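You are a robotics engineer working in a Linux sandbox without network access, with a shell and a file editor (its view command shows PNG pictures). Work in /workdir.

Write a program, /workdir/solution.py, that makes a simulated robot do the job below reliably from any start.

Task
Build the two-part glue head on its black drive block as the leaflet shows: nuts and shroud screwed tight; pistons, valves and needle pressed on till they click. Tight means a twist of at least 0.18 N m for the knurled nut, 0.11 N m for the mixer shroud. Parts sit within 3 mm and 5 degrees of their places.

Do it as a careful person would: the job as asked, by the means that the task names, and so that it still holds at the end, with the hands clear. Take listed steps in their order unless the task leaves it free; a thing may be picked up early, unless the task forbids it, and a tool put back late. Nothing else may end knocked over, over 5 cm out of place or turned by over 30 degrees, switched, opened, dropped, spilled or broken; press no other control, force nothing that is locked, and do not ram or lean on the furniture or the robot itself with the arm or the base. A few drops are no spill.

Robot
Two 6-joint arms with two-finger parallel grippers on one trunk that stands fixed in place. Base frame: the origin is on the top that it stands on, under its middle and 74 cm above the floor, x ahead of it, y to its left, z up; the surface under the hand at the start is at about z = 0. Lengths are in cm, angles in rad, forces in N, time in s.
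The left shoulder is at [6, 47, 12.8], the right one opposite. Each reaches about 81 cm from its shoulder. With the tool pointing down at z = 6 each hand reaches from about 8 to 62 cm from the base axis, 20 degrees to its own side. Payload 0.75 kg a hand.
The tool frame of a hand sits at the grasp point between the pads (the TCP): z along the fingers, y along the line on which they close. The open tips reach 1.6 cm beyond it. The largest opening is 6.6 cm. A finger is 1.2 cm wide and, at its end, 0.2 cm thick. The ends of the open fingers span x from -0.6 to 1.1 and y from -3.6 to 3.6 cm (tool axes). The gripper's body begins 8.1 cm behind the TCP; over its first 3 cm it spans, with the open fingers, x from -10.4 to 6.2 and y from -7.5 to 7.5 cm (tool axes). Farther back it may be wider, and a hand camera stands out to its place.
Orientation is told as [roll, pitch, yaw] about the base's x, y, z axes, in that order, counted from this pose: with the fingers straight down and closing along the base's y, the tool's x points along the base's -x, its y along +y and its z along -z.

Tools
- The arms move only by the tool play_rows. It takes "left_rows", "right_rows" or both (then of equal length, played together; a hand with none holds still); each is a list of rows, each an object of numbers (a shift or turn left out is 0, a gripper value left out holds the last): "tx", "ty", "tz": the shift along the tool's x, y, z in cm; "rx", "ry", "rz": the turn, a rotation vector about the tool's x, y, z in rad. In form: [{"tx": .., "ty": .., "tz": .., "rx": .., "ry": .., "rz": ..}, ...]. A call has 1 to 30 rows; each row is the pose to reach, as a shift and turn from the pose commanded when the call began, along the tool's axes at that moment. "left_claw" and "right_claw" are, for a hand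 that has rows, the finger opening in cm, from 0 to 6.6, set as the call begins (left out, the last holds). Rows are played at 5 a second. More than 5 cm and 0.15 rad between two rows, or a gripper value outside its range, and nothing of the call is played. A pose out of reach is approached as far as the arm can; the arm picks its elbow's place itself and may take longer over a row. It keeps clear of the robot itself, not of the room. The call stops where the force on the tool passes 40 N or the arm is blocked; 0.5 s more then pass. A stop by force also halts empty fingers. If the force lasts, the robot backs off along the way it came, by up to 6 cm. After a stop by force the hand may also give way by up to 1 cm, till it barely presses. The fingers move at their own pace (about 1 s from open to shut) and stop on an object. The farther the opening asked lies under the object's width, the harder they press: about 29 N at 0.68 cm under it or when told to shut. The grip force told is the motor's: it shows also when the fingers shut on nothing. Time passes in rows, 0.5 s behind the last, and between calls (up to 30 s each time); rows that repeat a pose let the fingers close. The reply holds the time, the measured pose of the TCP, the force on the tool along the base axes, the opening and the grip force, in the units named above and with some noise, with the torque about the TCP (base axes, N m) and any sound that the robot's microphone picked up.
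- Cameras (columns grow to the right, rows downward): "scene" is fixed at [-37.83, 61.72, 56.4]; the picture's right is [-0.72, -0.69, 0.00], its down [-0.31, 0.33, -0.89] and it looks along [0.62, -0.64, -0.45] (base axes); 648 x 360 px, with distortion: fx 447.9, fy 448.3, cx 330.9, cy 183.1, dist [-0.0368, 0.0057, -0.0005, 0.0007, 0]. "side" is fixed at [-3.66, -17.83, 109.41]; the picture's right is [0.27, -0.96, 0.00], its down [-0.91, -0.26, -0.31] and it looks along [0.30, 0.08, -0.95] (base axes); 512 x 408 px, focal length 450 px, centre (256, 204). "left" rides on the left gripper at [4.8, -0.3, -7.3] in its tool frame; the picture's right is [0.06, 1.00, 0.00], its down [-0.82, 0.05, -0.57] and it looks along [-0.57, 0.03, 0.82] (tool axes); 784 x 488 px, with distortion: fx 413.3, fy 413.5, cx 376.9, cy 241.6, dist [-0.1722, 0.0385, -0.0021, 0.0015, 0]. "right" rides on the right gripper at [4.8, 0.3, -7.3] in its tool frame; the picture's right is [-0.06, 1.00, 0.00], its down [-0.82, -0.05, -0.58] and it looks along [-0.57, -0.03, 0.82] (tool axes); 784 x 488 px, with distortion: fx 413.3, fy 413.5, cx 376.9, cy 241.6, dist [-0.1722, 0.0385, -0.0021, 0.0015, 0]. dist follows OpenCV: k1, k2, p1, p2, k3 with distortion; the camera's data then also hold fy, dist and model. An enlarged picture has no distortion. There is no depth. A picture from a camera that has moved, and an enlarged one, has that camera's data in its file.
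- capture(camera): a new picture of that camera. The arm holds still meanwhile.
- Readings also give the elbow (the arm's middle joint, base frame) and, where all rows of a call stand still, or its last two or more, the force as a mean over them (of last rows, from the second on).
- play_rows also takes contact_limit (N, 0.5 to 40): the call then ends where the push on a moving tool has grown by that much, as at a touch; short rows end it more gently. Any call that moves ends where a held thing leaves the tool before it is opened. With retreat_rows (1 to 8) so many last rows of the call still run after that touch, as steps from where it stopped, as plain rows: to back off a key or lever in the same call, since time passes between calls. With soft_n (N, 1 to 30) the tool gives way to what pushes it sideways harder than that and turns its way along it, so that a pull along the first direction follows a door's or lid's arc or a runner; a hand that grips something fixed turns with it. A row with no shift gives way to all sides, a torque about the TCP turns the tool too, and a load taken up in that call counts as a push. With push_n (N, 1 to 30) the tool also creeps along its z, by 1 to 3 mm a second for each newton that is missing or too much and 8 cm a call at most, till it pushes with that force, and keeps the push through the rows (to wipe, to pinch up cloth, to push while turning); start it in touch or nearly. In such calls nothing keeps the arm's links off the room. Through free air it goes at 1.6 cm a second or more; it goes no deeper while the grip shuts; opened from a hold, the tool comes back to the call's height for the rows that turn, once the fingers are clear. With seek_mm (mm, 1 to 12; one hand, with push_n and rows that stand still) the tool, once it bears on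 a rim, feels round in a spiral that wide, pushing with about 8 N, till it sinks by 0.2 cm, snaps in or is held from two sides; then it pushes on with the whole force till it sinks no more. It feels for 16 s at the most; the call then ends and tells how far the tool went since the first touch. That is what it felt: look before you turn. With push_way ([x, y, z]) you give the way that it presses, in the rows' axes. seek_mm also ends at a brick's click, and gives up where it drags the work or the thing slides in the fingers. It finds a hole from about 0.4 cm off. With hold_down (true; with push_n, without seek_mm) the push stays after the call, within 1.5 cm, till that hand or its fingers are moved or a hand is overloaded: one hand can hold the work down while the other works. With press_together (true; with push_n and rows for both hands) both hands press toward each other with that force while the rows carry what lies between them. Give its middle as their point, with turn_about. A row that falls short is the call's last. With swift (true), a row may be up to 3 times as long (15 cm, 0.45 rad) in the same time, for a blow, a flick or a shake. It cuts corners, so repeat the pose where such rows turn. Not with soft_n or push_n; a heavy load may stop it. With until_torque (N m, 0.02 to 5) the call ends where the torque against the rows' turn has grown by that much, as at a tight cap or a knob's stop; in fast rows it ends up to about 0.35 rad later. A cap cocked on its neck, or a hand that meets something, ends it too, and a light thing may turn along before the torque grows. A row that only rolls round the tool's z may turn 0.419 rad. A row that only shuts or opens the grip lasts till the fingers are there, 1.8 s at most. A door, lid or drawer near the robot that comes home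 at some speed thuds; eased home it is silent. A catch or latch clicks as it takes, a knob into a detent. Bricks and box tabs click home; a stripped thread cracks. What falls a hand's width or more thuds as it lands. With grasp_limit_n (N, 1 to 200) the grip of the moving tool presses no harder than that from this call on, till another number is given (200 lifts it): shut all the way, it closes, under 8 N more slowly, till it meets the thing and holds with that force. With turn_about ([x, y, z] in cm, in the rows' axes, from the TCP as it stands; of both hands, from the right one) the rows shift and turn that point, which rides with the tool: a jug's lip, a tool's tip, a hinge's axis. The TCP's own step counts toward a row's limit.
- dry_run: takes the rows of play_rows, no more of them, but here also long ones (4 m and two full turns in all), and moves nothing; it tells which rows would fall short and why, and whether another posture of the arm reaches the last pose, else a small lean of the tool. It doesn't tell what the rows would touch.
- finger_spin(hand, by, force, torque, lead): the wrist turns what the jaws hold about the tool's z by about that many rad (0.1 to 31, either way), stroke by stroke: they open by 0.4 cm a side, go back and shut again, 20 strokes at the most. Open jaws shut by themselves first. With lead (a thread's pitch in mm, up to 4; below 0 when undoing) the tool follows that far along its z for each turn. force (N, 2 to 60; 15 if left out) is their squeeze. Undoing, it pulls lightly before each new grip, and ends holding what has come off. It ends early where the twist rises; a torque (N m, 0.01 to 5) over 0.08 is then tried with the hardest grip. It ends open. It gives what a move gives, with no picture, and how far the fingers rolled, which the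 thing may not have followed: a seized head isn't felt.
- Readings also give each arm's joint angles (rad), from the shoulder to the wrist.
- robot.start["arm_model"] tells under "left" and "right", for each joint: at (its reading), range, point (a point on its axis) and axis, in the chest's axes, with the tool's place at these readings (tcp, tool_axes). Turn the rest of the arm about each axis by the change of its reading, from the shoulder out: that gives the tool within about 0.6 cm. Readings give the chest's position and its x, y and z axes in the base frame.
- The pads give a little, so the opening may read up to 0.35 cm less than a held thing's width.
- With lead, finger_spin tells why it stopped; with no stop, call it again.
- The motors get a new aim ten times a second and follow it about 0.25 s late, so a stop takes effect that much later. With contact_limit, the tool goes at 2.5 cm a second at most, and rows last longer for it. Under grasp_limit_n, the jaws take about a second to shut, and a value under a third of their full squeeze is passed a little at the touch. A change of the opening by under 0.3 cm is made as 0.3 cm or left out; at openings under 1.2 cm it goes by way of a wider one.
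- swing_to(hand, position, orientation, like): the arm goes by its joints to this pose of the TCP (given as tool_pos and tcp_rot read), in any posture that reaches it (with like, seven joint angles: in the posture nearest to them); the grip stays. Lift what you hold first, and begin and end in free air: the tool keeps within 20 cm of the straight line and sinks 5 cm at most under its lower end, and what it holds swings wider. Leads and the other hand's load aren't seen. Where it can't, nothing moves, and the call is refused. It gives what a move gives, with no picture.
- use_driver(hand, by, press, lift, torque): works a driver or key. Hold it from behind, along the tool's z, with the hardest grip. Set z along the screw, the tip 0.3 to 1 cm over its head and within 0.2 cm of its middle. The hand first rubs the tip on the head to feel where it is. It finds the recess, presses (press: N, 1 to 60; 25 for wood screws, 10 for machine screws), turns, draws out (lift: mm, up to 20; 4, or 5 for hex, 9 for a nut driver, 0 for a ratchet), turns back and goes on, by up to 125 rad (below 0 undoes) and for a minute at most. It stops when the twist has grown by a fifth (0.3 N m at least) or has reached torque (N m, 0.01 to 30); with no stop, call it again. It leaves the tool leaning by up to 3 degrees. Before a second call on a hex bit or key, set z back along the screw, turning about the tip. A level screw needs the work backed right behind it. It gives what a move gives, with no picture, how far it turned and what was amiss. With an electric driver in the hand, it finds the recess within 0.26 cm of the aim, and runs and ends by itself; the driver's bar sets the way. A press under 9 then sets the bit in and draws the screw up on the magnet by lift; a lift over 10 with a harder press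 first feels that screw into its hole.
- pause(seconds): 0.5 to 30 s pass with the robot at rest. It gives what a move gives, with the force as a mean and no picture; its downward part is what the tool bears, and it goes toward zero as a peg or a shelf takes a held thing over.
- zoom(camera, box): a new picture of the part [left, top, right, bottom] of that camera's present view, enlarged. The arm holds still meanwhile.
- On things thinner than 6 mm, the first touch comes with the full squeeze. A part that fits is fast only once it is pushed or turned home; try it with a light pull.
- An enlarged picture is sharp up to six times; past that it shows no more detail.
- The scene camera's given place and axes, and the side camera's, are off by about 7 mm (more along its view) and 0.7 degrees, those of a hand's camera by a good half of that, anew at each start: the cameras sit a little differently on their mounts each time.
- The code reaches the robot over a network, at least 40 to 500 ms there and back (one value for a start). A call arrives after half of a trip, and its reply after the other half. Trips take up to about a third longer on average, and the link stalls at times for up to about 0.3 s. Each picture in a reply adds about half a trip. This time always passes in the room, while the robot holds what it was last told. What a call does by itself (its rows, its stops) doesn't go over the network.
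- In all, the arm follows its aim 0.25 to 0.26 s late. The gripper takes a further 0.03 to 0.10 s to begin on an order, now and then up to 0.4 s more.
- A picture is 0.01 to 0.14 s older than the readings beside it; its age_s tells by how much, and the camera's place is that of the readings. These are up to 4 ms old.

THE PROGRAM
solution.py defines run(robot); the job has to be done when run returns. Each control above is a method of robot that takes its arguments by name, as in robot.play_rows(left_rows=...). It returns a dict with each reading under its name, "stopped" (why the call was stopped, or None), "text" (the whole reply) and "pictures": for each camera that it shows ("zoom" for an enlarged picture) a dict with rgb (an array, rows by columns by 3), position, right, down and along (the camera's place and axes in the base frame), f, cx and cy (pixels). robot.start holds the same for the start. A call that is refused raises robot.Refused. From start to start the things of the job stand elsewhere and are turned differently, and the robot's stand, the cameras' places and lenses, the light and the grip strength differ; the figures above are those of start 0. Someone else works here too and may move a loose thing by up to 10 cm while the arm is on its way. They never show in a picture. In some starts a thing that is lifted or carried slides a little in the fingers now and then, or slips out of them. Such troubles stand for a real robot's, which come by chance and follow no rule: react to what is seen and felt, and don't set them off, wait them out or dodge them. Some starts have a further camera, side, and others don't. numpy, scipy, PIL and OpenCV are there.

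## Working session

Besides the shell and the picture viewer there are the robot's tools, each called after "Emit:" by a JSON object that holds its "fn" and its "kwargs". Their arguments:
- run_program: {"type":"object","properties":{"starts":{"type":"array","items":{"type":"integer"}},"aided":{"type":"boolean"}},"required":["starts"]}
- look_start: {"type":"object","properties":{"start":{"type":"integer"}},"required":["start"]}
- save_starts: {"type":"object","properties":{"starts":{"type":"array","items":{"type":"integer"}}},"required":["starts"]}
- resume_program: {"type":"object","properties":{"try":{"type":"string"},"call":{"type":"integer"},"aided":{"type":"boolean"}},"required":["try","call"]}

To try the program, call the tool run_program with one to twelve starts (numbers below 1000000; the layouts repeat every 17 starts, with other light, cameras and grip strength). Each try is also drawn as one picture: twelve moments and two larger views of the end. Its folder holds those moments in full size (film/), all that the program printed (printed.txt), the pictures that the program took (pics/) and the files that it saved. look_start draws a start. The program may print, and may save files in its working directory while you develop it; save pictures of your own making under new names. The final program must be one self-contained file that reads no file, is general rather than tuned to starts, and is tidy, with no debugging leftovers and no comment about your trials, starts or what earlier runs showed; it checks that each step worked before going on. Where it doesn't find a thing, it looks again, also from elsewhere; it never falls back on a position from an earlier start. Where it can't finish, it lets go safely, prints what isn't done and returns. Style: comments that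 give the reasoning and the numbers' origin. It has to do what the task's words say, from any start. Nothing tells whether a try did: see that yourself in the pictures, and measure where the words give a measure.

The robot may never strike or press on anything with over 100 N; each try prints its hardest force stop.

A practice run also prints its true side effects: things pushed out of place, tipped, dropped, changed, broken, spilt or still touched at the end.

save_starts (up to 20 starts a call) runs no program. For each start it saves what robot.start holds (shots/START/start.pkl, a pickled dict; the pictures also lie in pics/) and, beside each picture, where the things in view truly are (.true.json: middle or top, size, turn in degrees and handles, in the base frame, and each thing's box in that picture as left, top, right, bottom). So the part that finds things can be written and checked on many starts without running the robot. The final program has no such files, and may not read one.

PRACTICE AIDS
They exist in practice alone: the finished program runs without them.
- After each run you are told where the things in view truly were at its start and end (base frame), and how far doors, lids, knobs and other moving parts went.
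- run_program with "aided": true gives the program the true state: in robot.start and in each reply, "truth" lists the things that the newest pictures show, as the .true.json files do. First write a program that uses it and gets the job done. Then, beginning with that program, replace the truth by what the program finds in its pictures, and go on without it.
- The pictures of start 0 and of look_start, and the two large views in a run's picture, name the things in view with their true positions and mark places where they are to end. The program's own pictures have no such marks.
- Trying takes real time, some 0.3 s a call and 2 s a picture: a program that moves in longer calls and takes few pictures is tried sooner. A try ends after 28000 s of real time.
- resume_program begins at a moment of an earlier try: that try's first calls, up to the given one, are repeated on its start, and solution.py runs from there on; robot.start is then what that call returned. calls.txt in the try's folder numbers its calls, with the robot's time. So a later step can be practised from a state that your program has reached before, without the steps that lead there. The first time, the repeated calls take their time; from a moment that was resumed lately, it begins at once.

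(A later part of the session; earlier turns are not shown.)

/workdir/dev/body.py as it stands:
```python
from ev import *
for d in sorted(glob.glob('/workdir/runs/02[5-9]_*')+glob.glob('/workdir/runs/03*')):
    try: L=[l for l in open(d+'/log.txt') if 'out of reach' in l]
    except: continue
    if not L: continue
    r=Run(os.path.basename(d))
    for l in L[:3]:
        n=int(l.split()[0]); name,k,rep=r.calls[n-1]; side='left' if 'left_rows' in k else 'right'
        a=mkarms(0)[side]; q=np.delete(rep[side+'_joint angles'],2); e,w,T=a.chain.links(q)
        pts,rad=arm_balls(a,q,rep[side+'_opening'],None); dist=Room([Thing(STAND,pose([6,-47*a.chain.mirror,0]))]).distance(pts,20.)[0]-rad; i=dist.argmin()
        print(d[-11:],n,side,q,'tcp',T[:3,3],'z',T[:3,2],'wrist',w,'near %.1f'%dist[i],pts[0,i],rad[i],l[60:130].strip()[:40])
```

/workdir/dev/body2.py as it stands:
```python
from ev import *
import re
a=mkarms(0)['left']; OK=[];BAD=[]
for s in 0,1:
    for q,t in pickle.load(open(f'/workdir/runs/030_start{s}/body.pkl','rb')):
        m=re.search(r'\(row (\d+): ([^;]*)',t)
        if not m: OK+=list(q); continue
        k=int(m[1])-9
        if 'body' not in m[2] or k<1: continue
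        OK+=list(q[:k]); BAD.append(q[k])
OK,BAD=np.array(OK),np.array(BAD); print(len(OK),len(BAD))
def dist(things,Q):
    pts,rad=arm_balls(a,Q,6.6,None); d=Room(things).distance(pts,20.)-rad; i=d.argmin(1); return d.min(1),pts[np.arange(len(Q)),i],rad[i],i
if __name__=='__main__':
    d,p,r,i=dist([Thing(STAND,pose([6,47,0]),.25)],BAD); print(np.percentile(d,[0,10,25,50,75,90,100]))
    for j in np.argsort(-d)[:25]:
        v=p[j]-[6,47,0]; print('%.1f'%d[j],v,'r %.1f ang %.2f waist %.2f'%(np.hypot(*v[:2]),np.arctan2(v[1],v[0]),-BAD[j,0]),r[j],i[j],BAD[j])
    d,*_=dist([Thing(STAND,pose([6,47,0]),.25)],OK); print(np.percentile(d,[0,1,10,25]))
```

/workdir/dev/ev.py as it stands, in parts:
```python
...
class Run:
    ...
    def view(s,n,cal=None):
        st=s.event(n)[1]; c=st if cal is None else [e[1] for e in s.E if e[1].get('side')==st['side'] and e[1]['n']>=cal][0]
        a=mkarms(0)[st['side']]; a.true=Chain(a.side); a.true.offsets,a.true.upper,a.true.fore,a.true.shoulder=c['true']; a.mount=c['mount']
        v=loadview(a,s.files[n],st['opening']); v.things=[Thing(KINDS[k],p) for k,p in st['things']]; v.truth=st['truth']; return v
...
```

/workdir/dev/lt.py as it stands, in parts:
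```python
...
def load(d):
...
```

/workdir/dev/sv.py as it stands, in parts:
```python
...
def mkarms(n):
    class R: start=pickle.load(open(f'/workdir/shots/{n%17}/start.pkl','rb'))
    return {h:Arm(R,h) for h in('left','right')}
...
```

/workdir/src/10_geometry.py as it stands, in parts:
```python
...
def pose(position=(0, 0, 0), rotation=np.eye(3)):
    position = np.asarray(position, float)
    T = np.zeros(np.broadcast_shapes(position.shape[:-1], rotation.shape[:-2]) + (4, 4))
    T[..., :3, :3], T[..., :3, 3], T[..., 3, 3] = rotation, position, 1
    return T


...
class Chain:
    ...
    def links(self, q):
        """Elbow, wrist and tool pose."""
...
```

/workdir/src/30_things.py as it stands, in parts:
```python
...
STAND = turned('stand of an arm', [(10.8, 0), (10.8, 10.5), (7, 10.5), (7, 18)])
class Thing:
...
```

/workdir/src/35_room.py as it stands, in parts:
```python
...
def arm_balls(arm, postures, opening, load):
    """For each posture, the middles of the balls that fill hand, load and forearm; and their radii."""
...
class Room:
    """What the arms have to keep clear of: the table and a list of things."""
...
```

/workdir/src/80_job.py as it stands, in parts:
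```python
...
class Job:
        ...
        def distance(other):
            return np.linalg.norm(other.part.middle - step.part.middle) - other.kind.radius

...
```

Emit:
{"fn": "run_program", "kwargs": {"starts": [46,47,48,49,50,51,52,53,54,55,56,57], "aided": true}}

```text
start 46: the program ran to its end; ended at 1047 s after 613 calls; force stops 0; side effects: none; picture: runs/033_start46/film.png
truly, at the start (base frame, cm): resin barrel middle [33.2, 22.5, 2.5], turned -103.0 degrees; hardener barrel middle [0.1, -22.1, 2.5], turned 147.0 degrees; manifold middle [24.5, 27.6, 3.0], turned -98.0 degrees; mixer tube middle [35.5, 5.6, 3.4], turned 52.0 degrees; large piston middle [35.4, 15.2, 0.9], turned 18.0 degrees; small piston middle [10.5, -8.8, 0.9], turned -90.0 degrees; knurled nut middle [14.9, 17.5, 1.1], turned 117.0 degrees; check valve middle [31.7, -6.2, 0.7], turned -122.0 degrees; knurled nut middle [7.6, -13.3, 1.1], turned -65.0 degrees; check valve middle [11.8, -22.9, 0.7], turned -151.0 degrees; mixer shroud middle [22.1, -35.3, 1.4], turned -85.0 degrees; dosing needle middle [16.3, -15.3, 0.6], turned -31.0 degrees; leaflet middle [50.0, 14.3, 13.3], turned -89.0 degrees; peg board middle [30.0, -19.5, 0.9], turned -90.0 degrees; parts box middle [56.7, 43.3, 2.3], turned -87.0 degrees
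truly, at the end (base frame, cm): resin barrel middle [19.5, 4.0, 5.9], turned -135.0 degrees; manifold middle [19.5, 2.0, 10.9], turned -90.0 degrees; mixer tube middle [19.5, 2.0, 16.4], turned 75.0 degrees; large piston middle [19.5, 4.1, 5.5], turned -9.0 degrees; small piston middle [19.5, -0.1, 5.5], turned -74.0 degrees; knurled nut middle [19.5, 8.4, 11.5], turned 51.0 degrees; check valve middle [19.5, 4.9, 10.7], turned 4.0 degrees; knurled nut middle [19.5, -4.4, 11.5], turned -72.0 degrees; check valve middle [19.5, -0.9, 10.7], turned 80.0 degrees; mixer shroud middle [19.5, 2.0, 15.0], turned -58.0 degrees; dosing needle middle [19.5, 2.0, 20.3], turned -22.0 degrees; push fitting middle [52.1, -40.3, 1.8], turned -94.0 degrees; push fitting middle [52.1, -45.3, 1.8], turned -89.0 degrees; push fitting middle [52.1, -50.4, 1.8], turned -92.0 degrees; peg board middle [30.0, -19.5, 0.9], turned -90.0 degrees; spare fitting bin middle [54.0, -45.0, 3.5], turned -88.0 degrees
done 12 calls 613 cpu 90 471:it slipped out of the finger|493:the hand met something|495:it is not where it was|515:it is not where it was

start 47: the program ran to its end; ended at 1227 s after 617 calls; force stops 0; side effects: none; picture: runs/033_start47/film.png
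truly, at the start (base frame, cm): resin barrel middle [35.0, 8.5, 2.5], turned -143.0 degrees; hardener barrel middle [26.3, -18.5, 2.5], turned -72.0 degrees; manifold middle [29.3, 36.3, 3.0], turned 86.0 degrees; mixer tube middle [14.3, -16.2, 3.4], turned -161.0 degrees; large piston middle [44.7, 20.9, 0.9], turned -40.0 degrees; small piston middle [7.9, -28.5, 0.9], turned 98.0 degrees; knurled nut middle [8.3, 20.6, 1.1], turned 169.0 degrees; check valve middle [22.5, 8.2, 0.7], turned 43.0 degrees; knurled nut middle [34.8, -6.2, 1.1], turned 26.0 degrees; check valve middle [9.2, -14.9, 0.7], turned -68.0 degrees; mixer shroud middle [19.4, -36.3, 1.4], turned -85.0 degrees; dosing needle middle [39.4, -0.7, 0.6], turned 95.0 degrees; peg board middle [35.0, -24.5, 0.9], turned -90.0 degrees; leaflet middle [56.2, -8.7, 13.3], turned -96.0 degrees
truly, at the end (base frame, cm): resin barrel middle [24.5, -0.9, 5.9], turned -161.0 degrees; hardener barrel middle [24.5, -5.1, 5.9], turned -60.0 degrees; manifold middle [24.5, -3.0, 10.9], turned -90.0 degrees; mixer tube middle [24.5, -3.0, 16.4], turned -94.0 degrees; large piston middle [24.5, -0.9, 5.5], turned -85.0 degrees; small piston middle [24.5, -5.1, 5.5], turned 126.0 degrees; knurled nut middle [24.5, 3.4, 11.5], turned 172.0 degrees; check valve middle [24.5, -0.1, 10.7], turned -60.0 degrees; knurled nut middle [24.5, -9.4, 11.5], turned 18.0 degrees; check valve middle [24.5, -5.9, 10.7], turned 89.0 degrees; mixer shroud middle [24.5, -3.0, 15.0], turned -28.0 degrees; dosing needle middle [24.5, -3.0, 20.3], turned -34.0 degrees; peg board middle [35.0, -24.5, 0.9], turned -90.0 degrees; push fitting middle [57.1, -45.3, 1.8], turned -94.0 degrees; push fitting middle [57.1, -50.3, 1.8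], turned -89.0 degrees; push fitting middle [57.1, -55.4, 1.8], turned -92.0 degrees
done 12 calls 617 cpu 89 113:it is not where it was|118:the hand was stopped on its |119:the hand was stopped on its |120:the hand was stopped on its |242:it did not go in|537:it is not where it was

start 48: the program ran to its end; ended at 953 s after 547 calls; force stops 0; side effects: none; picture: runs/033_start48/film.png
truly, at the start (base frame, cm): resin barrel middle [1.4, 13.4, 2.5], turned 157.0 degrees; hardener barrel middle [0.6, -20.3, 2.5], turned 143.0 degrees; manifold middle [23.8, 0.1, 3.0], turned 133.0 degrees; mixer tube middle [28.9, -14.0, 3.4], turned -21.0 degrees; large piston middle [9.3, 27.9, 0.9], turned -46.0 degrees; small piston middle [5.2, 5.8, 0.9], turned -114.0 degrees; knurled nut middle [19.9, 18.4, 1.1], turned 147.0 degrees; check valve middle [2.8, -30.9, 0.7], turned 124.0 degrees; knurled nut middle [40.5, -37.4, 1.1], turned 87.0 degrees; check valve middle [32.3, -31.3, 0.7], turned -84.0 degrees; mixer shroud middle [20.8, -17.6, 1.4], turned -77.0 degrees; dosing needle middle [6.0, -7.0, 0.6], turned -30.0 degrees; leaflet middle [45.4, 2.6, 13.3], turned -98.0 degrees; peg board middle [25.0, -29.5, 0.9], turned -90.0 degrees; push fitting middle [47.1, -50.3, 1.8], turned -94.0 degrees; push fitting middle [50.8, -49.8, 1.8], turned -85.0 degrees
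truly, at the end (base frame, cm): resin barrel middle [14.5, -5.9, 5.9], turned 144.0 degrees; hardener barrel middle [14.5, -10.1, 5.9], turned 67.0 degrees; manifold middle [14.5, -8.0, 10.9], turned -90.0 degrees; mixer tube middle [14.5, -8.0, 16.4], turned -53.0 degrees; large piston middle [14.5, -5.9, 5.5], turned 8.0 degrees; small piston middle [14.5, -10.1, 5.5], turned -124.0 degrees; knurled nut middle [14.5, -1.6, 11.5], turned 169.0 degrees; check valve middle [14.5, -5.1, 10.7], turned 84.0 degrees; knurled nut middle [14.5, -14.4, 11.5], turned -29.0 degrees; check valve middle [14.5, -10.9, 10.7], turned 33.0 degrees; mixer shroud middle [14.5, -8.0, 15.0], turned -4.0 degrees; dosing needle middle [14.5, -8.0, 20.3], turned 14.0 degrees; peg board middle [25.0, -29.5, 0.9], turned -90.0 degrees; parts box middle [52.1, 44.8, 2.3], turned -90.0 degrees; push fitting middle [50.8, -49.8, 1.8], turned -85.0 degrees; parts box middle [51.7, 33.3, 2.3], turned -87.0 degrees
done 12 calls 547 cpu 63

start 49: the program ran to its end; ended at 991 s after 533 calls; force stops 0; side effects: none; picture: runs/033_start49/film.png
truly, at the start (base frame, cm): resin barrel middle [31.5, 15.0, 2.5], turned -67.0 degrees; hardener barrel middle [35.9, -6.5, 2.5], turned 169.0 degrees; manifold middle [15.2, 6.6, 3.0], turned -97.0 degrees; mixer tube middle [41.6, -17.1, 3.4], turned 142.0 degrees; large piston middle [35.2, 20.4, 0.9], turned -178.0 degrees; small piston middle [37.8, 5.6, 0.9], turned -81.0 degrees; knurled nut middle [11.4, 27.7, 1.1], turned 133.0 degrees; check valve middle [18.2, -6.1, 0.7], turned 45.0 degrees; knurled nut middle [27.4, -17.5, 1.1], turned -42.0 degrees; check valve middle [36.9, -11.7, 0.7], turned -106.0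 degrees; mixer shroud middle [26.5, -27.1, 1.4], turned 34.0 degrees; dosing needle middle [20.1, -16.3, 0.6], turned 137.0 degrees; peg board middle [35.0, -24.5, 0.9], turned -90.0 degrees; leaflet middle [53.4, 7.7, 13.3], turned -85.0 degrees; parts box middle [61.7, 38.3, 2.3], turned -87.0 degrees
truly, at the end (base frame, cm): resin barrel middle [24.5, -0.9, 5.9], turned -86.0 degrees; hardener barrel middle [24.5, -5.1, 5.9], turned 171.0 degrees; manifold middle [24.5, -3.0, 10.9], turned -90.0 degrees; mixer tube middle [24.5, -3.0, 16.4], turned 166.0 degrees; large piston middle [24.5, -0.9, 5.5], turned 147.0 degrees; small piston middle [24.5, -5.1, 5.5], turned -104.0 degrees; knurled nut middle [24.5, 3.4, 11.5], turned 97.0 degrees; check valve middle [24.5, -0.1, 10.7], turned 36.0 degrees; knurled nut middle [24.5, -9.4, 11.5], turned -61.0 degrees; check valve middle [24.5, -5.9, 10.7], turned 85.0 degrees; mixer shroud middle [24.5, -3.0, 15.0], turned -64.0 degrees; dosing needle middle [24.5, -3.0, 20.3], turned -21.0 degrees; peg board middle [35.0, -24.5, 0.9], turned -90.0 degrees; push fitting middle [57.1, -45.3, 1.8], turned -94.0 degrees; push fitting middle [57.1, -50.3, 1.8], turned -89.0 degrees; push fitting middle [57.1, -55.4, 1.8], turned -92.0 degrees
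done 12 calls 533 cpu 68

start 50: the program ran to its end; ended at 942 s after 556 calls; force stops 0; side effects: none; picture: runs/033_start50/film.png
truly, at the start (base frame, cm): resin barrel middle [39.1, -10.0, 2.5], turned 65.0 degrees; hardener barrel middle [16.3, -31.6, 2.5], turned 179.0 degrees; manifold middle [3.6, 24.2, 3.0], turned -79.0 degrees; mixer tube middle [15.0, -21.3, 3.4], turned -110.0 degrees; large piston middle [6.5, -8.2, 0.9], turned -104.0 degrees; small piston middle [21.5, -38.0, 0.9], turned -94.0 degrees; knurled nut middle [30.9, 27.7, 1.1], turned 118.0 degrees; check valve middle [34.2, -2.5, 0.7], turned 32.0 degrees; knurled nut middle [28.1, -38.7, 1.1], turned -95.0 degrees; check valve middle [32.8, -11.5, 0.7], turned -156.0 degrees; mixer shroud middle [46.6, -26.5, 1.4], turned 8.0 degrees; dosing needle middle [36.7, -18.2, 0.8], turned -78.0 degrees; peg board middle [32.8, -22.9, 0.9], turned -90.0 degrees; leaflet middle [54.9, -1.1, 13.3], turned -85.0 degrees
truly, at the end (base frame, cm): resin barrel middle [24.5, -0.9, 5.9], turned 84.0 degrees; hardener barrel middle [24.5, -5.1, 5.9], turned 158.0 degrees; manifold middle [24.5, -3.0, 10.9], turned -90.0 degrees; mixer tube middle [24.4, -3.0, 16.4], turned -120.0 degrees; large piston middle [24.5, -0.9, 5.5], turned -119.0 degrees; small piston middle [24.5, -5.1, 5.5], turned -60.0 degrees; knurled nut middle [24.5, 3.4, 11.5], turned 74.0 degrees; check valve middle [24.5, -0.1, 10.7], turned 57.0 degrees; knurled nut middle [24.5, -9.4, 11.5], turned -73.0 degrees; check valve middle [24.5, -5.9, 10.7], turned 6.0 degrees; mixer shroud middle [24.5, -3.0, 15.0], turned -163.0 degrees; dosing needle middle [24.5, -3.0, 20.3], turned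 -67.0 degrees; peg board middle [32.8, -22.9, 0.9], turned -90.0 degrees; push fitting middle [57.1, -45.3, 1.8], turned -94.0 degrees; push fitting middle [57.1, -50.3, 1.8], turned -89.0 degrees; push fitting middle [57.1, -55.4, 1.8], turned -92.0 degrees
done 12 calls 556 cpu 67 69:it is not where it was

start 51: the program ran to its end; ended at 962 s after 560 calls; force stops 0; side effects: none; picture: runs/033_start51/film.png
truly, at the start (base frame, cm): resin barrel middle [3.7, 22.8, 2.5], turned 87.0 degrees; hardener barrel middle [39.4, -3.7, 2.5], turned 37.0 degrees; manifold middle [31.8, 17.0, 3.0], turned -30.0 degrees; mixer tube middle [20.6, -0.2, 4.2], turned 5.0 degrees; large piston middle [32.2, -3.3, 0.9], turned -14.0 degrees; small piston middle [40.1, -13.2, 0.9], turned 108.0 degrees; knurled nut middle [32.6, 25.5, 1.1], turned 178.0 degrees; check valve middle [12.2, -10.3, 0.7], turned -27.0 degrees; knurled nut middle [36.8, -38.8, 1.1], turned 77.0 degrees; check valve middle [41.3, 3.7, 0.7], turned -66.0 degrees; mixer shroud middle [12.1, -18.7, 1.4], turned -157.0 degrees; dosing needle middle [32.4, -23.1, 1.4], turned 67.0 degrees; peg board middle [30.2, -23.2, 0.9], turned -69.0 degrees; push fitting middle [57.1, -45.3, 1.8], turned -94.0 degrees; push fitting middle [57.1, -50.3, 1.8], turned -89.0 degrees; push fitting middle [57.1, -55.4, 1.8], turned -92.0 degrees
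truly, at the end (base frame, cm): resin barrel middle [24.5, -0.9, 5.9], turned 137.0 degrees; hardener barrel middle [24.5, -5.1, 5.9], turned 57.0 degrees; manifold middle [24.5, -3.0, 10.9], turned -90.0 degrees; mixer tube middle [24.5, -3.0, 16.4], turned 79.0 degrees; large piston middle [24.5, -0.9, 5.5], turned -5.0 degrees; small piston middle [24.5, -5.1, 5.5], turned 130.0 degrees; knurled nut middle [24.5, 3.4, 11.5], turned 133.0 degrees; check valve middle [24.5, -5.9, 10.7], turned 156.0 degrees; knurled nut middle [24.5, -9.4, 11.5], turned 115.0 degrees; check valve middle [24.5, -0.1, 10.7], turned -94.0 degrees; mixer shroud middle [24.5, -3.0, 15.0], turned -43.0 degrees; dosing needle middle [24.5, -3.0, 20.3], turned -36.0 degrees; peg board middle [29.8, -23.3, 0.9], turned -70.0 degrees; push fitting middle [57.1, -45.3, 1.8], turned -94.0 degrees; push fitting middle [57.1, -50.3, 1.8], turned -89.0 degrees; push fitting middle [57.1, -55.4, 1.8], turned -92.0 degrees
done 12 calls 560 cpu 75 390:it is not where it was

start 52: the program ran to its end; ended at 1100 s after 577 calls; force stops 0; side effects: none; picture: runs/033_start52/film.png
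truly, at the start (base frame, cm): resin barrel middle [24.3, 27.1, 2.5], turned 97.0 degrees; hardener barrel middle [27.6, -9.9, 2.5], turned -47.0 degrees; manifold middle [36.1, 24.6, 3.0], turned -119.0 degrees; mixer tube middle [16.4, 0.7, 3.4], turned 49.0 degrees; large piston middle [37.3, 3.2, 0.9], turned 49.0 degrees; small piston middle [21.5, -24.3, 0.9], turned -148.0 degrees; knurled nut middle [13.5, 18.4, 1.1], turned 78.0 degrees; check valve middle [37.5, -28.0, 0.7], turned -54.0 degrees; knurled nut middle [13.3, -29.0, 1.1], turned -14.0 degrees; check valve middle [9.0, 2.0, 0.7], turned 77.0 degrees; mixer shroud middle [21.8, -13.3, 1.4], turned 55.0 degrees; dosing needle middle [39.3, 9.0, 0.6], turned -179.0 degrees; leaflet middle [54.3, 7.5, 13.3], turned -94.0 degrees; push fitting middle [57.1, -45.4, 1.8], turned -92.0 degrees; parts box middle [61.7, 48.4, 2.3], turned -87.0 degrees; push fitting middle [57.1, -40.3, 1.8], turned -89.0 degrees
truly, at the end (base frame, cm): resin barrel middle [24.5, 9.1, 5.9], turned 84.0 degrees; hardener barrel middle [24.5, 4.9, 5.9], turned 175.0 degrees; manifold middle [24.5, 7.0, 10.9], turned -90.0 degrees; mixer tube middle [24.5, 7.0, 16.4], turned 12.0 degrees; large piston middle [24.5, 9.1, 5.5], turned 48.0 degrees; small piston middle [24.5, 4.9, 5.5], turned -136.0 degrees; knurled nut middle [24.5, 13.4, 11.5], turned -1.0 degrees; check valve middle [24.5, 4.1, 10.7], turned -106.0 degrees; knurled nut middle [24.5, 0.6, 11.5], turned -37.0 degrees; check valve middle [24.5, 9.9, 10.7], turned -52.0 degrees; mixer shroud middle [24.5, 7.0, 15.0], turned -7.0 degrees; dosing needle middle [24.5, 7.0, 20.3], turned 24.0 degrees; push fitting middle [57.1, -40.3, 1.8], turned -89.0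 degrees; push fitting middle [57.1, -45.4, 1.8], turned -92.0 degrees; push fitting middle [57.1, -35.3, 1.8], turned -94.0 degrees; peg board middle [35.0, -14.5, 0.9], turned -90.0 degrees
done 12 calls 577 cpu 64

start 53: the program ran to its end; ended at 244 s after 120 calls; force stops 0; side effects: none; picture: runs/033_start53/film.png
truly, at the start (base frame, cm): resin barrel middle [22.4, 39.5, 2.5], turned -178.0 degrees; hardener barrel middle [23.4, -16.4, 2.5], turned 121.0 degrees; manifold middle [29.1, 19.8, 3.0], turned -92.0 degrees; mixer tube middle [13.0, -18.7, 3.4], turned -12.0 degrees; large piston middle [12.3, 36.8, 0.9], turned -11.0 degrees; small piston middle [14.4, 23.5, 0.9], turned -82.0 degrees; knurled nut middle [0.4, 26.7, 1.1], turned 15.0 degrees; check valve middle [23.3, -24.5, 0.7], turned 109.0 degrees; knurled nut middle [6.0, -31.6, 1.1], turned 118.0 degrees; check valve middle [13.6, 8.4, 0.7], turned -157.0 degrees; mixer shroud middle [26.7, 0.4, 1.4], turned 71.0 degrees; dosing needle middle [33.0, -2.0, 0.6], turned -102.0 degrees; parts box middle [56.7, 43.4, 2.3], turned -87.0 degrees; parts box middle [57.1, 54.8, 2.3], turned -90.0 degrees; push fitting middle [52.1, -45.3, 1.8], turned -89.0 degrees; push fitting middle [52.1, -50.4, 1.8], turned -92.0 degrees
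truly, at the end (base frame, cm): resin barrel middle [22.4, 39.5, 2.5], turned -178.0 degrees; hardener barrel middle [23.4, -16.4, 2.5], turned 121.0 degrees; manifold middle [29.1, 19.8, 3.0], turned -92.0 degrees; mixer tube middle [13.0, -18.7, 3.4], turned -12.0 degrees; large piston middle [12.3, 36.8, 0.9], turned -11.0 degrees; small piston middle [14.4, 23.5, 0.9], turned -82.0 degrees; knurled nut middle [0.4, 26.7, 1.1], turned 15.0 degrees; check valve middle [23.3, -24.5, 0.7], turned 109.0 degrees; knurled nut middle [6.0, -31.6, 1.1], turned 118.0 degrees; check valve middle [20.6, 29.9, 0.8], turned -105.0 degrees; mixer shroud middle [26.7, 0.4, 1.4], turned 71.0 degrees; dosing needle middle [33.0, -2.0, 0.6], turned -102.0 degrees; push fitting middle [52.1, -40.3, 1.8], turned -94.0 degrees; push fitting middle [52.1, -45.3, 1.8], turned -89.0 degrees; push fitting middle [52.1, -50.4, 1.8], turned -92.0 degrees; spare fitting bin middle [54.0, -45.0, 3.5], turned -88.0 degrees
Stopped: large piston: the hand was stopped on its way.
Not done: large piston, small piston, resin barrel, hardener barrel, manifold, knurled nut, knurled nut, check valve, check valve, mixer tube, mixer shroud, dosing needle
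done 0 calls 120 cpu 65 85:the fingers did not get roun|106:the hand was stopped on its |107:the hand was stopped on its |108:the hand was stopped on its |109:the hand was stopped on its |110:the hand was stopped on its |111:the hand was stopped on its |112:the hand was stopped on its |115:the hand met something|118:the hand met something|119:the hand was stopped on its

start 54: the program ran to its end; ended at 957 s after 516 calls; force stops 0; side effects: none; picture: runs/033_start54/film.png
truly, at the start (base frame, cm): resin barrel middle [34.5, 8.3, 2.5], turned -90.0 degrees; hardener barrel middle [9.1, -6.3, 2.5], turned -2.0 degrees; manifold middle [26.3, 30.4, 3.0], turned -21.0 degrees; mixer tube middle [20.8, -3.0, 4.2], turned 64.0 degrees; large piston middle [37.2, -5.6, 0.9], turned -147.0 degrees; small piston middle [22.2, -23.8, 0.9], turned 168.0 degrees; knurled nut middle [11.1, 13.7, 1.1], turned -24.0 degrees; check valve middle [42.3, -22.6, 0.7], turned 30.0 degrees; knurled nut middle [32.2, -42.9, 1.1], turned 84.0 degrees; check valve middle [30.8, -12.9, 0.7], turned 94.0 degrees; mixer shroud middle [33.6, -36.8, 1.4], turned 176.0 degrees; dosing needle middle [41.7, -4.1, 0.6], turned 78.0 degrees; peg board middle [35.0, -24.5, 0.9], turned -90.0 degrees; leaflet middle [56.1, 6.8, 13.3], turned -85.0 degrees; parts box middle [61.7, 38.3, 2.3], turned -87.0 degrees
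truly, at the end (base frame, cm): resin barrel middle [24.5, -0.9, 5.9], turned -107.0 degrees; hardener barrel middle [24.5, -5.1, 5.9], turned 130.0 degrees; manifold middle [24.5, -3.0, 10.9], turned -90.0 degrees; mixer tube middle [24.5, -3.0, 16.4], turned 138.0 degrees; large piston middle [24.5, -0.9, 5.5], turned -133.0 degrees; small piston middle [24.5, -5.1, 5.5], turned 171.0 degrees; knurled nut middle [24.5, 3.4, 11.5], turned -36.0 degrees; check valve middle [24.5, -5.9, 10.7], turned 26.0 degrees; knurled nut middle [24.5, -9.4, 11.5], turned 119.0 degrees; check valve middle [24.5, -0.1, 10.7], turned 56.0 degrees; mixer shroud middle [24.5, -3.0, 15.0], turned -15.0 degrees; dosing needle middle [24.5, -3.0, 20.3], turned -27.0 degrees; peg board middle [35.0, -24.5, 0.9], turned -90.0 degrees; push fitting middle [57.1, -45.3, 1.8], turned -94.0 degrees; push fitting middle [57.1, -50.3, 1.8], turned -89.0 degrees; push fitting middle [57.1, -55.4, 1.8], turned -92.0 degrees
done 12 calls 516 cpu 63 107:it is not where it was

start 55: the program ran to its end; ended at 992 s after 556 calls; force stops 0; side effects: none; picture: runs/033_start55/film.png
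truly, at the start (base frame, cm): resin barrel middle [14.7, 23.2, 2.5], turned -98.0 degrees; hardener barrel middle [35.7, -9.9, 2.5], turned -3.0 degrees; manifold middle [36.4, 20.8, 3.0], turned 93.0 degrees; mixer tube middle [13.2, -3.6, 3.4], turned -24.0 degrees; large piston middle [15.8, -10.7, 0.9], turned -21.0 degrees; small piston middle [36.9, 4.9, 0.9], turned -120.0 degrees; knurled nut middle [23.9, 21.2, 1.1], turned 89.0 degrees; check valve middle [32.2, -4.3, 0.7], turned 101.0 degrees; knurled nut middle [5.3, -13.4, 1.1], turned 160.0 degrees; check valve middle [44.8, -30.6, 0.7], turned 162.0 degrees; mixer shroud middle [27.5, -37.4, 1.4], turned 2.0 degrees; dosing needle middle [39.5, -31.5, 0.6], turned -131.0 degrees; peg board middle [35.0, -24.5, 0.9], turned -90.0 degrees; leaflet middle [53.7, -2.7, 13.3], turned -85.0 degrees; parts box middle [61.7, 38.3, 2.3], turned -87.0 degrees
truly, at the end (base frame, cm): resin barrel middle [24.5, -0.9, 5.9], turned -95.0 degrees; hardener barrel middle [24.5, -5.1, 5.9], turned 6.0 degrees; manifold middle [24.5, -3.0, 10.9], turned -90.0 degrees; mixer tube middle [24.5, -3.0, 16.4], turned -99.0 degrees; large piston middle [24.5, -0.9, 5.5], turned 99.0 degrees; small piston middle [24.5, -5.1, 5.5], turned -134.0 degrees; knurled nut middle [24.5, 3.4, 11.5], turned 28.0 degrees; check valve middle [24.5, -0.1, 10.7], turned 98.0 degrees; knurled nut middle [24.5, -9.4, 11.5], turned -176.0 degrees; check valve middle [24.5, -5.9, 10.7], turned 90.0 degrees; mixer shroud middle [24.5, -3.0, 15.0], turned 5.0 degrees; dosing needle middle [24.5, -3.0, 20.3], turned -32.0 degrees; peg board middle [34.9, -24.5, 0.9], turned -91.0 degrees; push fitting middle [57.1, -45.3, 1.8], turned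 -94.0 degrees; push fitting middle [57.1, -50.3, 1.8], turned -89.0 degrees; push fitting middle [57.1, -55.4, 1.8], turned -92.0 degrees
done 12 calls 556 cpu 82

start 56: the program ran to its end; ended at 949 s after 555 calls; force stops 0; side effects: none; picture: runs/033_start56/film.png
truly, at the start (base frame, cm): resin barrel middle [5.9, 21.3, 2.5], turned 38.0 degrees; hardener barrel middle [12.2, -18.4, 2.5], turned 14.0 degrees; manifold middle [26.8, 34.4, 3.0], turned -75.0 degrees; mixer tube middle [34.5, 27.4, 3.4], turned 147.0 degrees; large piston middle [15.5, 8.2, 0.9], turned -49.0 degrees; small piston middle [33.5, -7.2, 0.9], turned -23.0 degrees; knurled nut middle [32.7, 21.8, 1.1], turned 138.0 degrees; check valve middle [13.5, 1.0, 0.7], turned -47.0 degrees; knurled nut middle [33.2, -19.4, 1.1], turned -28.0 degrees; check valve middle [18.2, -5.7, 0.7], turned 118.0 degrees; mixer shroud middle [30.9, -28.2, 1.4], turned 23.0 degrees; dosing needle middle [35.1, 10.5, 0.6], turned 42.0 degrees; push fitting middle [57.1, -45.4, 1.8], turned -92.0 degrees; push fitting middle [57.1, -40.3, 1.8], turned -89.0 degrees; push fitting middle [57.1, -35.3, 1.8], turned -94.0 degrees; spare fitting bin middle [59.0, -40.0, 3.5], turned -88.0 degrees
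truly, at the end (base frame, cm): resin barrel middle [24.5, 9.1, 5.9], turned -15.0 degrees; hardener barrel middle [24.5, 4.9, 5.9], turned -72.0 degrees; manifold middle [24.5, 7.0, 10.9], turned -90.0 degrees; mixer tube middle [24.5, 7.0, 16.4], turned 124.0 degrees; large piston middle [24.5, 9.1, 5.5], turned -100.0 degrees; small piston middle [24.5, 4.9, 5.5], turned -12.0 degrees; knurled nut middle [24.5, 13.4, 11.5], turned 92.0 degrees; check valve middle [24.5, 9.9, 10.7], turned -110.0 degrees; knurled nut middle [24.5, 0.6, 11.5], turned -85.0 degrees; check valve middle [24.5, 4.1, 10.7], turned 96.0 degrees; mixer shroud middle [24.5, 7.0, 15.0], turned -24.0 degrees; dosing needle middle [24.5, 7.0, 20.3], turned 33.0 degrees; push fitting middle [57.1, -40.3, 1.8], turned -89.0 degrees; push fitting middle [57.1, -45.4, 1.8], turned -92.0 degrees; peg board middle [26.2, -17.1, 0.9], turned -92.0 degrees; push fitting middle [57.1, -35.3, 1.8], turned -94.0 degrees
done 12 calls 555 cpu 78 337:it is not where it was

start 57: the program ran to its end; ended at 899 s after 538 calls; force stops 0; side effects: none; picture: runs/033_start57/film.png
truly, at the start (base frame, cm): resin barrel middle [15.7, 25.0, 2.5], turned -27.0 degrees; hardener barrel middle [37.7, -26.2, 2.5], turned 15.0 degrees; manifold middle [32.0, 20.5, 3.0], turned -111.0 degrees; mixer tube middle [32.2, 1.2, 3.4], turned -9.0 degrees; large piston middle [11.5, 17.3, 0.9], turned -115.0 degrees; small piston middle [8.8, -2.2, 0.9], turned 152.0 degrees; knurled nut middle [15.0, 7.9, 1.1], turned 82.0 degrees; check valve middle [27.9, -12.3, 0.7], turned -141.0 degrees; knurled nut middle [26.7, -44.5, 1.1], turned 102.0 degrees; check valve middle [35.9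, -7.6, 0.7], turned -40.0 degrees; mixer shroud middle [33.8, -17.3, 1.4], turned 93.0 degrees; dosing needle middle [27.4, 3.8, 0.6], turned -154.0 degrees; leaflet middle [53.0, -5.0, 13.3], turned -90.0 degrees; peg board middle [30.0, -29.5, 0.9], turned -90.0 degrees; parts box middle [56.7, 33.3, 2.3], turned -87.0 degrees
truly, at the end (base frame, cm): resin barrel middle [19.5, -5.9, 5.9], turned 114.0 degrees; hardener barrel middle [19.5, -10.1, 5.9], turned 53.0 degrees; manifold middle [19.5, -8.0, 10.9], turned -90.0 degrees; mixer tube middle [19.5, -8.0, 16.4], turned 0.0 degrees; large piston middle [19.5, -5.9, 5.5], turned 4.0 degrees; small piston middle [19.5, -10.1, 5.5], turned -171.0 degrees; knurled nut middle [19.5, -1.6, 11.5], turned 32.0 degrees; check valve middle [19.5, -10.9, 10.7], turned -62.0 degrees; knurled nut middle [19.5, -14.4, 11.5], turned 154.0 degrees; check valve middle [19.5, -5.1, 10.7], turned -32.0 degrees; mixer shroud middle [19.5, -8.0, 15.0], turned -38.0 degrees; dosing needle middle [19.5, -8.0, 20.3], turned 31.0 degrees; peg board middle [30.0, -29.5, 0.9], turned -90.0 degrees; push fitting middle [52.1, -50.3, 1.8], turned -94.0 degrees; push fitting middle [52.1, -55.3, 1.8], turned -89.0 degrees; push fitting middle [55.8, -49.8, 1.8], turned -85.0 degrees
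done 12 calls 538 cpu 63 107:it did not go home|372:it is not where it was
```

```bash
cd /workdir; awk '$1>=78' runs/033_start53/log.txt | cut -c1-200 | head -42; echo; awk '$1>=111 && $1<=126' runs/033_start47/log.txt | cut -c1-200; cat dev/calls.py
```

```text
85 TROUBLE Lost('the fingers did not get round it')
85 find check valve 
87 find check valve [13.14  8.7 ] z0.0 c0.70 q0.64 s0.99; [13.12  8.71] z0.0 c0.68 q0.64 s0.98
89 find check valve [13.21  8.6 ] z0.0 c0.83 q0.61 s1.03; [13.12  8.72] z0.0 c0.63 q0.58 s0.90
89 PLAN check valve [13.21  8.6   0.71] left lean 76 * cost 19.5 (2.3 1.1) ('lay', array([19.1, 30. ]))
92   before q 0.65 a 62 [-0.01  0.02  0.06] [ 0.   0.7 -0.1] err [-0.02  0.04  0.07] tilt 88/88 
96   gripped 1.36 [-0.07 -0.05  0.06] B 0
99   in hand q 0.64 a 77 [ 0.16 -0.    0.04] [-0.1 -1.6 -0.3] err [-0.07 -0.06 -0.02] tilt 90/89 
105 PLAN large piston [12.14 36.82  0.81] left lean 35  cost 3.2 (1.3 0.8) seat
106    ! left hand out of reach, approached as far as the arm can: row 23 (row 23: the arm would meet the robot's body;
106 TROUBLE Trouble('the hand was stopped on its way')
106 PLAN large piston [12.14 36.82  0.81] left lean 35  cost 3.5 (1.4 1.0) seat
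107    ! left hand out of reach, approached as far as the arm can: row 1 (row 1: the arm would meet the robot's body; s
107 TROUBLE Trouble('the hand was stopped on its way')
107 PLAN large piston [12.14 36.82  0.81] left lean 35  cost 4.2 (1.9 1.2) seat
108    ! left hand out of reach, approached as far as the arm can: row 1 (row 1: the arm would meet the robot's body; s
108 TROUBLE Trouble('the hand was stopped on its way')
108 PLAN large piston [12.14 36.82  0.81] left lean 35  cost 3.8 (1.8 1.0) seat
109    ! left hand out of reach, approached as far as the arm can: row 1 (row 1: the arm would meet the robot's body; s
109 TROUBLE Trouble('the hand was stopped on its way')
109 PLAN large piston [12.14 36.82  0.81] left lean 35  cost 4.7 (2.2 1.4) seat
110    ! left hand out of reach, approached as far as the arm can: row 1 (row 1: the arm would meet the robot's body; s
110 TROUBLE Trouble('the hand was stopped on its way')
110 PLAN large piston [12.14 36.82  0.81] left lean 35  cost 4.6 (2.4 1.1) seat
111    ! left hand out of reach, approached as far as the arm can: row 1 (row 1: the arm would meet the robot's body; s
111 TROUBLE Trouble('the hand was stopped on its way')
111 PLAN large piston [12.14 36.82  0.81] left lean 45  cost 4.7 (1.9 1.6) seat
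112    ! left hand out of reach, approached as far as the arm can: row 2 (row 2: the arm would meet the robot's body; s
112 TROUBLE Trouble('the hand was stopped on its way')
112 PLAN large piston [12.14 36.82  0.81] left lean 35  cost 5.0 (2.8 1.1) seat
114   before q 0.74 a 43 [ 0.04 -0.05 -0.  ] [ 0.  0. -0.] err [ 0.04 -0.21 -0.09] tilt 0/0 
115    ! left hand out of reach, approached as far as the arm can: row 1 (row 1: the arm would meet the robot's body; s
115 TROUBLE Trouble('the hand met something')
115 PLAN large piston [12.18 36.77  0.81] left lean 45  cost 4.6 (1.4 2.1) seat
117   before q 0.73 a 39 [-0.01  0.01 -0.  ] [0. 0. 0.] err [ 0.03 -0.21 -0.1 ] tilt 0/0 
118    ! left hand out of reach, approached as far as the arm can: row 1 (row 1: the arm would meet the robot's body; s
118 TROUBLE Trouble('the hand met something')
118 PLAN large piston [12.17 36.78  0.8 ] left lean 35  cost 4.2 (2.0 1.1) seat
119    ! left hand out of reach, approached as far as the arm can: row 1 (row 1: the arm would meet the robot's body; s
119 TROUBLE Trouble('the hand was stopped on its way')

113   before q 0.02 a 42 [0.13 0.03 0.  ] [-0. -0. -0.] err [-1.26  6.02 -0.09] tilt 0/0 
113 TROUBLE Lost('it is not where it was')
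113 find small piston 
115 find small piston [ 10.04 -34.29] z-1.0 c0.76 q0.83 s1.13; [ 10.05 -34.3 ] z1.0 c0.82 q0.66 s1.07
117 find small piston [ 10.05 -34.31] z-1.0 c0.91 q0.82 s1.20; [ 10.05 -34.31] z1.0 c0.91 q0.68 s1.14
117 PLAN small piston [ 10.05 -34.31   0.81] right lean -140  cost 18.7 (6.3 1.3) ('lay', array([ 24.59, -26.3 ]))
118    ! right hand out of reach, approached as far as the arm can: row 6 (row 6: the arm would meet the robot's body; 
118 TROUBLE Trouble('the hand was stopped on its way')
118 PLAN small piston [ 10.05 -34.31   0.81] right lean -140  cost 19.1 (6.3 1.3) ('lay', array([ 24.59, -26.3 ]))
119    ! right hand out of reach, approached as far as the arm can: row 2 (row 2: the arm would meet the robot's body; 
119 TROUBLE Trouble('the hand was stopped on its way')
119 PLAN small piston [ 10.05 -34.31   0.81] right lean -140  cost 19.5 (6.9 1.3) ('lay', array([ 24.59, -26.3 ]))
120    ! right hand out of reach, approached as far as the arm can: row 1 (row 1: the arm would meet the robot's body; 
120 TROUBLE Trouble('the hand was stopped on its way')
120 PLAN small piston [ 10.05 -34.31   0.81] right lean -140  cost 20.0 (7.2 1.3) ('lay', array([ 24.59, -26.3 ]))
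122 FLIPPED
122   before q 0.84 a 31 [-0.04  0.05 -0.  ] [-0.  0.  0.] err [ 0.05  0.14 -0.1 ] tilt 0/0 
122 PLAN small piston [ 10.01 -34.26   0.8 ] right lean 24  cost 3.9 (1.4 1.6) seat
124   before q 0.75 a 42 [ 0.01 -0.03  0.  ] [ 0.  0. -0.] err [ 0.05  0.12 -0.1 ] tilt 0/0 
import pickle,sys,glob,numpy as np
np.set_printoptions(precision=2,suppress=True,linewidth=200)
E,C=pickle.load(open(glob.glob('/workdir/runs/'+sys.argv[1])[0]+'/events.pkl','rb'))
for n in range(int(sys.argv[2]),int(sys.argv[3])+1):
    name,k,r=C[n-1]
    h='left' if 'left_rows' in k or k.get('camera')=='left' else 'right'
    rows=k.get(h+'_rows',[{}])
    print(n,name[:4],h[0],len(rows),np.array([rows[-1].get(x,0) for x in('tx','ty','tz','rx','ry','rz')]),{a:b for a,b in k.items() if 'rows' not in a and a!='camera'} or '',r.get(h+'_tool_pos'),r.get(h+'_contact_force'),r.get(h+'_opening'),r.get('stopped') or '',r.get('heard') or '')
```

```bash
cd /workdir; cat exp/body.py | head -50; ls dev/body*; cat dev/body4.py; grep -l "robot's body" runs/0[23]*/log.txt; grep -h "robot's body" runs/033_start53/calls.txt | head -3 | cut -c1-600; sed -n '105,107p' runs/033_start53/calls.txt | cut -c1-500
```

```text
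import pickle,re
def log(*a): pass
def run(robot):
    arm=Arm(robot,'left'); rng=np.random.default_rng(int(abs(robot.start['left_tool_pos'][0])*100)); out=[]; shown=0
    room=Room([Thing(STAND,pose([6,47,0]),0)])
    while len(out)<220:
        r,a=rng.uniform(9,20),rng.uniform(-1.9,.2); p=np.array([6+r*np.cos(a),47+r*np.sin(a),rng.uniform(.3,3)])
        R=about(2,rng.uniform(0,6.28))@about(1,rng.uniform(0,1.)**1.3)@about(2,rng.uniform(0,6.28))@TOOL_DOWN
        u=np.array([np.cos(a),np.sin(a),0]); 
        Ts=np.array([pose(p+u*d,R) for d in np.linspace(7,-3,21)]); q=arm.solve(Ts); ok=joint_room(q)>0
        n=ok.argmin() if not ok.all() else 21
        if n<8: continue
        q=q[:n]; 
        if np.abs(np.diff(q,axis=0)).max()>.3: continue
        pts,rad=arm_balls(arm,q,6.6,None); d=(room.distance(pts,20.)-rad).min(1)
        if d[-1]>1 or d[0]<2.5: continue
        path=np.r_[np.linspace(arm.q,q[0],10)[1:-1]+np.outer(np.sin(np.linspace(.3,2.8,8)),[0,-.1,-.2,0,0,0]),q]
        steps=inverse(arm.chain.tool(arm.q))@arm.chain.tool(path)
        try: rep=robot.dry_run(left_rows=[dict(zip(ROW_KEYS,map(float,row))) for row in np.c_[steps[:,:3,3],turn_of(steps)]])
        except robot.Refused as e: print(e); continue
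        if shown<2: print(rep['text'][:500]); shown+=1
        out.append((q,rep['text']))
    pickle.dump(out,open('body.pkl','wb'))
dev/body.py
dev/body2.py
dev/body3.py
dev/body4.py
from body2 import *
for prof in ([(10.8,0),(10.8,9),(8.2,9),(8.2,18)],[(10.8,0),(10.8,10),(8.2,10),(8.2,18)],[(10.8,0),(10.8,11),(7,11),(7,18)],[(10.8,0),(10.8,10.5),(6,10.5),(6,18)],[(11,0),(11,11),(8,11),(8,18)]):
    T=[Thing(turned('s',prof),pose([6,47,0]),.25)]
    print(prof,np.percentile(dist(T,BAD)[0],[10,50,75,90,97,100]),np.percentile(dist(T,OK)[0],[0,1,5,10]))
runs/027_start10/log.txt
runs/029_start14/log.txt
runs/029_start2/log.txt
runs/031_start31/log.txt
runs/033_start46/log.txt
runs/033_start47/log.txt
runs/033_start53/log.txt
105 218.8 s play_rows
106 225.4 s play_rows
107 226.7 s play_rows
```

```bash
cd /workdir/dev; cat > ref.py <<'EOF'
from ev import *
for run,ns in (('033_start53',range(105,121)),('033_start47',range(117,125))):
    r=Run(run); v=r.view([e[1]['n'] for e in r.E if e[0]=='picture' and e[1]['n']<ns[0]][-1])
    for n in ns:
        name,k,rep=r.calls[n-1]
        if name!='play_rows': continue
        h='left' if 'left_rows' in k else 'right'
        a=mkarms(0)[h]; q=np.delete(np.array(rep[h+'_joint angles']),2)
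        room=Room([Thing(STAND,pose([6,47 if h=='left' else -47,0]))])
        P,R=arm_balls(a,q,rep[h+'_opening'],None); d=room.distance(P,9)[0]-R; i=d.argmin()
        e,w,T=a.chain.links(q)
        print(n,h[0],len(k[h+'_rows']),q,'tcp',T[:3,3],'z',T[:3,2],'wrist',w,'clear %.1f'%d[i],'ball',i,P[0,i],rep[h+'_opening'])
EOF
OMP_NUM_THREADS=1 python3 ref.py
```

```text
105 l 2 [ 0.77 -0.14  2.36  0.11  1.07 -2.56] tcp [21.07 29.92  5.58] z [-0.17  0.03 -0.99] wrist [24.45 29.25 25.26] clear 5.0 ball 76 [23.27 29.49 18.38] 3.78
106 l 23 [ 1.03 -0.07  2.44  0.    1.38  0.01] tcp [12.77 35.6   5.15] z [-0.3   0.49 -0.82] wrist [18.75 25.76 21.48] clear 0.9 ball 2 [14.09 38.14  4.36] 4.68
107 l 1 [ 1.03 -0.07  2.44  0.    1.38  0.01] tcp [12.75 35.69  5.12] z [-0.3   0.5  -0.82] wrist [18.74 25.79 21.41] clear 0.8 ball 2 [14.07 38.22  4.34] 4.68
108 l 1 [ 1.03 -0.07  2.44  0.    1.38  0.01] tcp [12.77 35.66  5.1 ] z [-0.3   0.49 -0.82] wrist [18.74 25.79 21.41] clear 0.8 ball 2 [14.08 38.19  4.31] 4.68
109 l 1 [ 1.03 -0.07  2.44  0.    1.38  0.01] tcp [12.77 35.66  5.1 ] z [-0.3   0.49 -0.82] wrist [18.74 25.79 21.41] clear 0.8 ball 2 [14.08 38.19  4.31] 4.68
110 l 1 [ 1.03 -0.07  2.44  0.    1.38  0.01] tcp [12.77 35.66  5.1 ] z [-0.3   0.49 -0.82] wrist [18.74 25.79 21.41] clear 0.8 ball 2 [14.08 38.19  4.31] 4.68
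111 l 1 [ 1.03 -0.07  2.45  0.    1.38  0.01] tcp [12.73 35.72  5.08] z [-0.3   0.5  -0.82] wrist [18.71 25.83 21.37] clear 0.7 ball 2 [14.04 38.26  4.3 ] 4.68
112 l 2 [ 1.04  0.04  2.41 -0.    1.43  0.02] tcp [12.58 35.92  4.69] z [-0.34  0.58 -0.74] wrist [19.37 24.33 19.48] clear 0.4 ball 2 [13.86 38.53  4.12] 4.68
113 l 1 [ 1.04 -0.05  2.45 -0.    1.37  0.01] tcp [12.68 35.78  4.8 ] z [-0.3   0.51 -0.81] wrist [18.6  25.68 20.99] clear 0.7 ball 2 [14.01 38.31  4.04] 4.68
115 l 2 [ 1.03 -0.05  2.45 -0.    1.36  0.01] tcp [12.69 35.81  4.65] z [-0.3   0.5  -0.81] wrist [18.59 25.8  20.91] clear 0.7 ball 2 [14.02 38.34  3.89] 4.68
116 l 2 [ 1.03  0.07  2.39 -0.    1.46  0.01] tcp [12.68 35.88  4.71] z [-0.36  0.61 -0.71] wrist [19.85 23.78 18.89] clear 0.5 ball 2 [13.95 38.51  4.19] 4.68
118 l 2 [ 1.03  0.08  2.39 -0.    1.46  0.01] tcp [12.66 35.91  4.68] z [-0.36  0.61 -0.71] wrist [19.88 23.73 18.78] clear 0.4 ball 2 [13.93 38.54  4.17] 4.68
119 l 2 [ 1.03  0.08  2.39 -0.    1.46  0.01] tcp [12.66 35.91  4.68] z [-0.36  0.61 -0.71] wrist [19.88 23.73 18.78] clear 0.4 ball 2 [13.93 38.54  4.17] 4.68
120 l 13 [ 0.2  -0.35  1.75  0.01  1.75  0.24] tcp [30.1  41.94 28.23] z [-0.01 -0.01 -1.  ] wrist [30.29 42.1  48.21] clear 5.0 ball 76 [30.22 42.04 41.23] 4.68
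118 r 7 [ 0.93 -0.07  2.36  0.18  1.54  0.21] tcp [ 11.4  -33.56   8.24] z [-0.52 -0.39 -0.76] wrist [ 21.73 -25.82  23.49] clear 1.0 ball 32 [ 11.42 -36.13   7.57] 3.9
119 r 2 [ 0.89 -0.03  2.42  0.2   1.47  0.21] tcp [ 11.02 -34.41   6.27] z [-0.56 -0.37 -0.74] wrist [ 22.16 -27.05  21.13] clear -0.0 ball 32 [ 10.85 -36.98   5.65] 3.9
120 r 2 [ 0.89 -0.03  2.42  0.2   1.47  0.21] tcp [ 11.01 -34.46   6.23] z [-0.56 -0.37 -0.74] wrist [ 22.19 -27.09  21.06] clear -0.1 ball 32 [ 10.83 -37.03   5.62] 3.9
121 r 5 [1.16 0.05 2.39 0.05 1.45 0.03] tcp [ 10.43 -34.37   5.  ] z [-0.31 -0.6  -0.73] wrist [ 16.71 -22.35  19.67] clear 0.5 ball 32 [ 11.54 -36.7    4.39] 3.9
123 r 3 [ 1.11 -0.2   2.52  0.09  1.28  0.16] tcp [ 10.37 -34.46   5.18] z [-0.27 -0.35 -0.89] wrist [ 15.81 -27.38  23.05] clear 0.3 ball 32 [ 11.16 -36.79   4.18] 3.9
```

```bash
cd /workdir/dev; cat body2.py; cat plot.py | head -20; python3 - <<'EOF'
import pickle
d=pickle.load(open('/workdir/runs/030_start0/body.pkl','rb')); print(len(d)); print(d[0][1][:700])
EOF
grep -h "robot's body" ../runs/033_start53/printed.txt | head -2
```

```text
from ev import *
import re
a=mkarms(0)['left']; OK=[];BAD=[]
for s in 0,1:
    for q,t in pickle.load(open(f'/workdir/runs/030_start{s}/body.pkl','rb')):
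        m=re.search(r'\(row (\d+): ([^;]*)',t)
        if not m: OK+=list(q); continue
        k=int(m[1])-9
        if 'body' not in m[2] or k<1: continue
        OK+=list(q[:k]); BAD.append(q[k])
OK,BAD=np.array(OK),np.array(BAD); print(len(OK),len(BAD))
def dist(things,Q):
    pts,rad=arm_balls(a,Q,6.6,None); d=Room(things).distance(pts,20.)-rad; i=d.argmin(1); return d.min(1),pts[np.arange(len(Q)),i],rad[i],i
if __name__=='__main__':
    d,p,r,i=dist([Thing(STAND,pose([6,47,0]),.25)],BAD); print(np.percentile(d,[0,10,25,50,75,90,100]))
    for j in np.argsort(-d)[:25]:
        v=p[j]-[6,47,0]; print('%.1f'%d[j],v,'r %.1f ang %.2f waist %.2f'%(np.hypot(*v[:2]),np.arctan2(v[1],v[0]),-BAD[j,0]),r[j],i[j],BAD[j])
    d,*_=dist([Thing(STAND,pose([6,47,0]),.25)],OK); print(np.percentile(d,[0,1,10,25]))
import cv2,numpy as np
def scatter(x,y,xl,yl,c=None,size=(340,200),title=''):
    im=np.full((size[1],size[0],3),255,np.uint8)
    P=lambda a,b:(int((a-xl[0])/(xl[1]-xl[0])*size[0]),int((yl[1]-b)/(yl[1]-yl[0])*size[1]))
    for v in range(int(np.ceil(yl[0])),int(yl[1])+1): cv2.line(im,P(xl[0],v),P(xl[1],v),(200,200,200) if v else (90,90,90))
    cv2.line(im,P(0,yl[0]),P(0,yl[1]),(90,90,90))
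    for i,(a,b) in enumerate(zip(x,y)):
        if np.isfinite(a+b): cv2.circle(im,P(a,b),2,(255,0,0) if c is None or c[i] else (0,0,255),-1)
    cv2.putText(im,title,(3,12),0,.45,(0,0,0)); cv2.rectangle(im,(0,0),(size[0]-1,size[1]-1),(0,0,0)); return im
def grid(rows,f='/tmp/a.png'): cv2.imwrite(f,np.vstack([np.hstack(r) for r in rows]))
220
left hand would fall short: row 28, 29 (row 28: the arm would meet the robot's body; short by 0.4 cm and 0.0 rad; no clear posture reaches the last pose from here; it does with the tool turned by [0.07, 0.244, 0.0] rad about the base axes)
```

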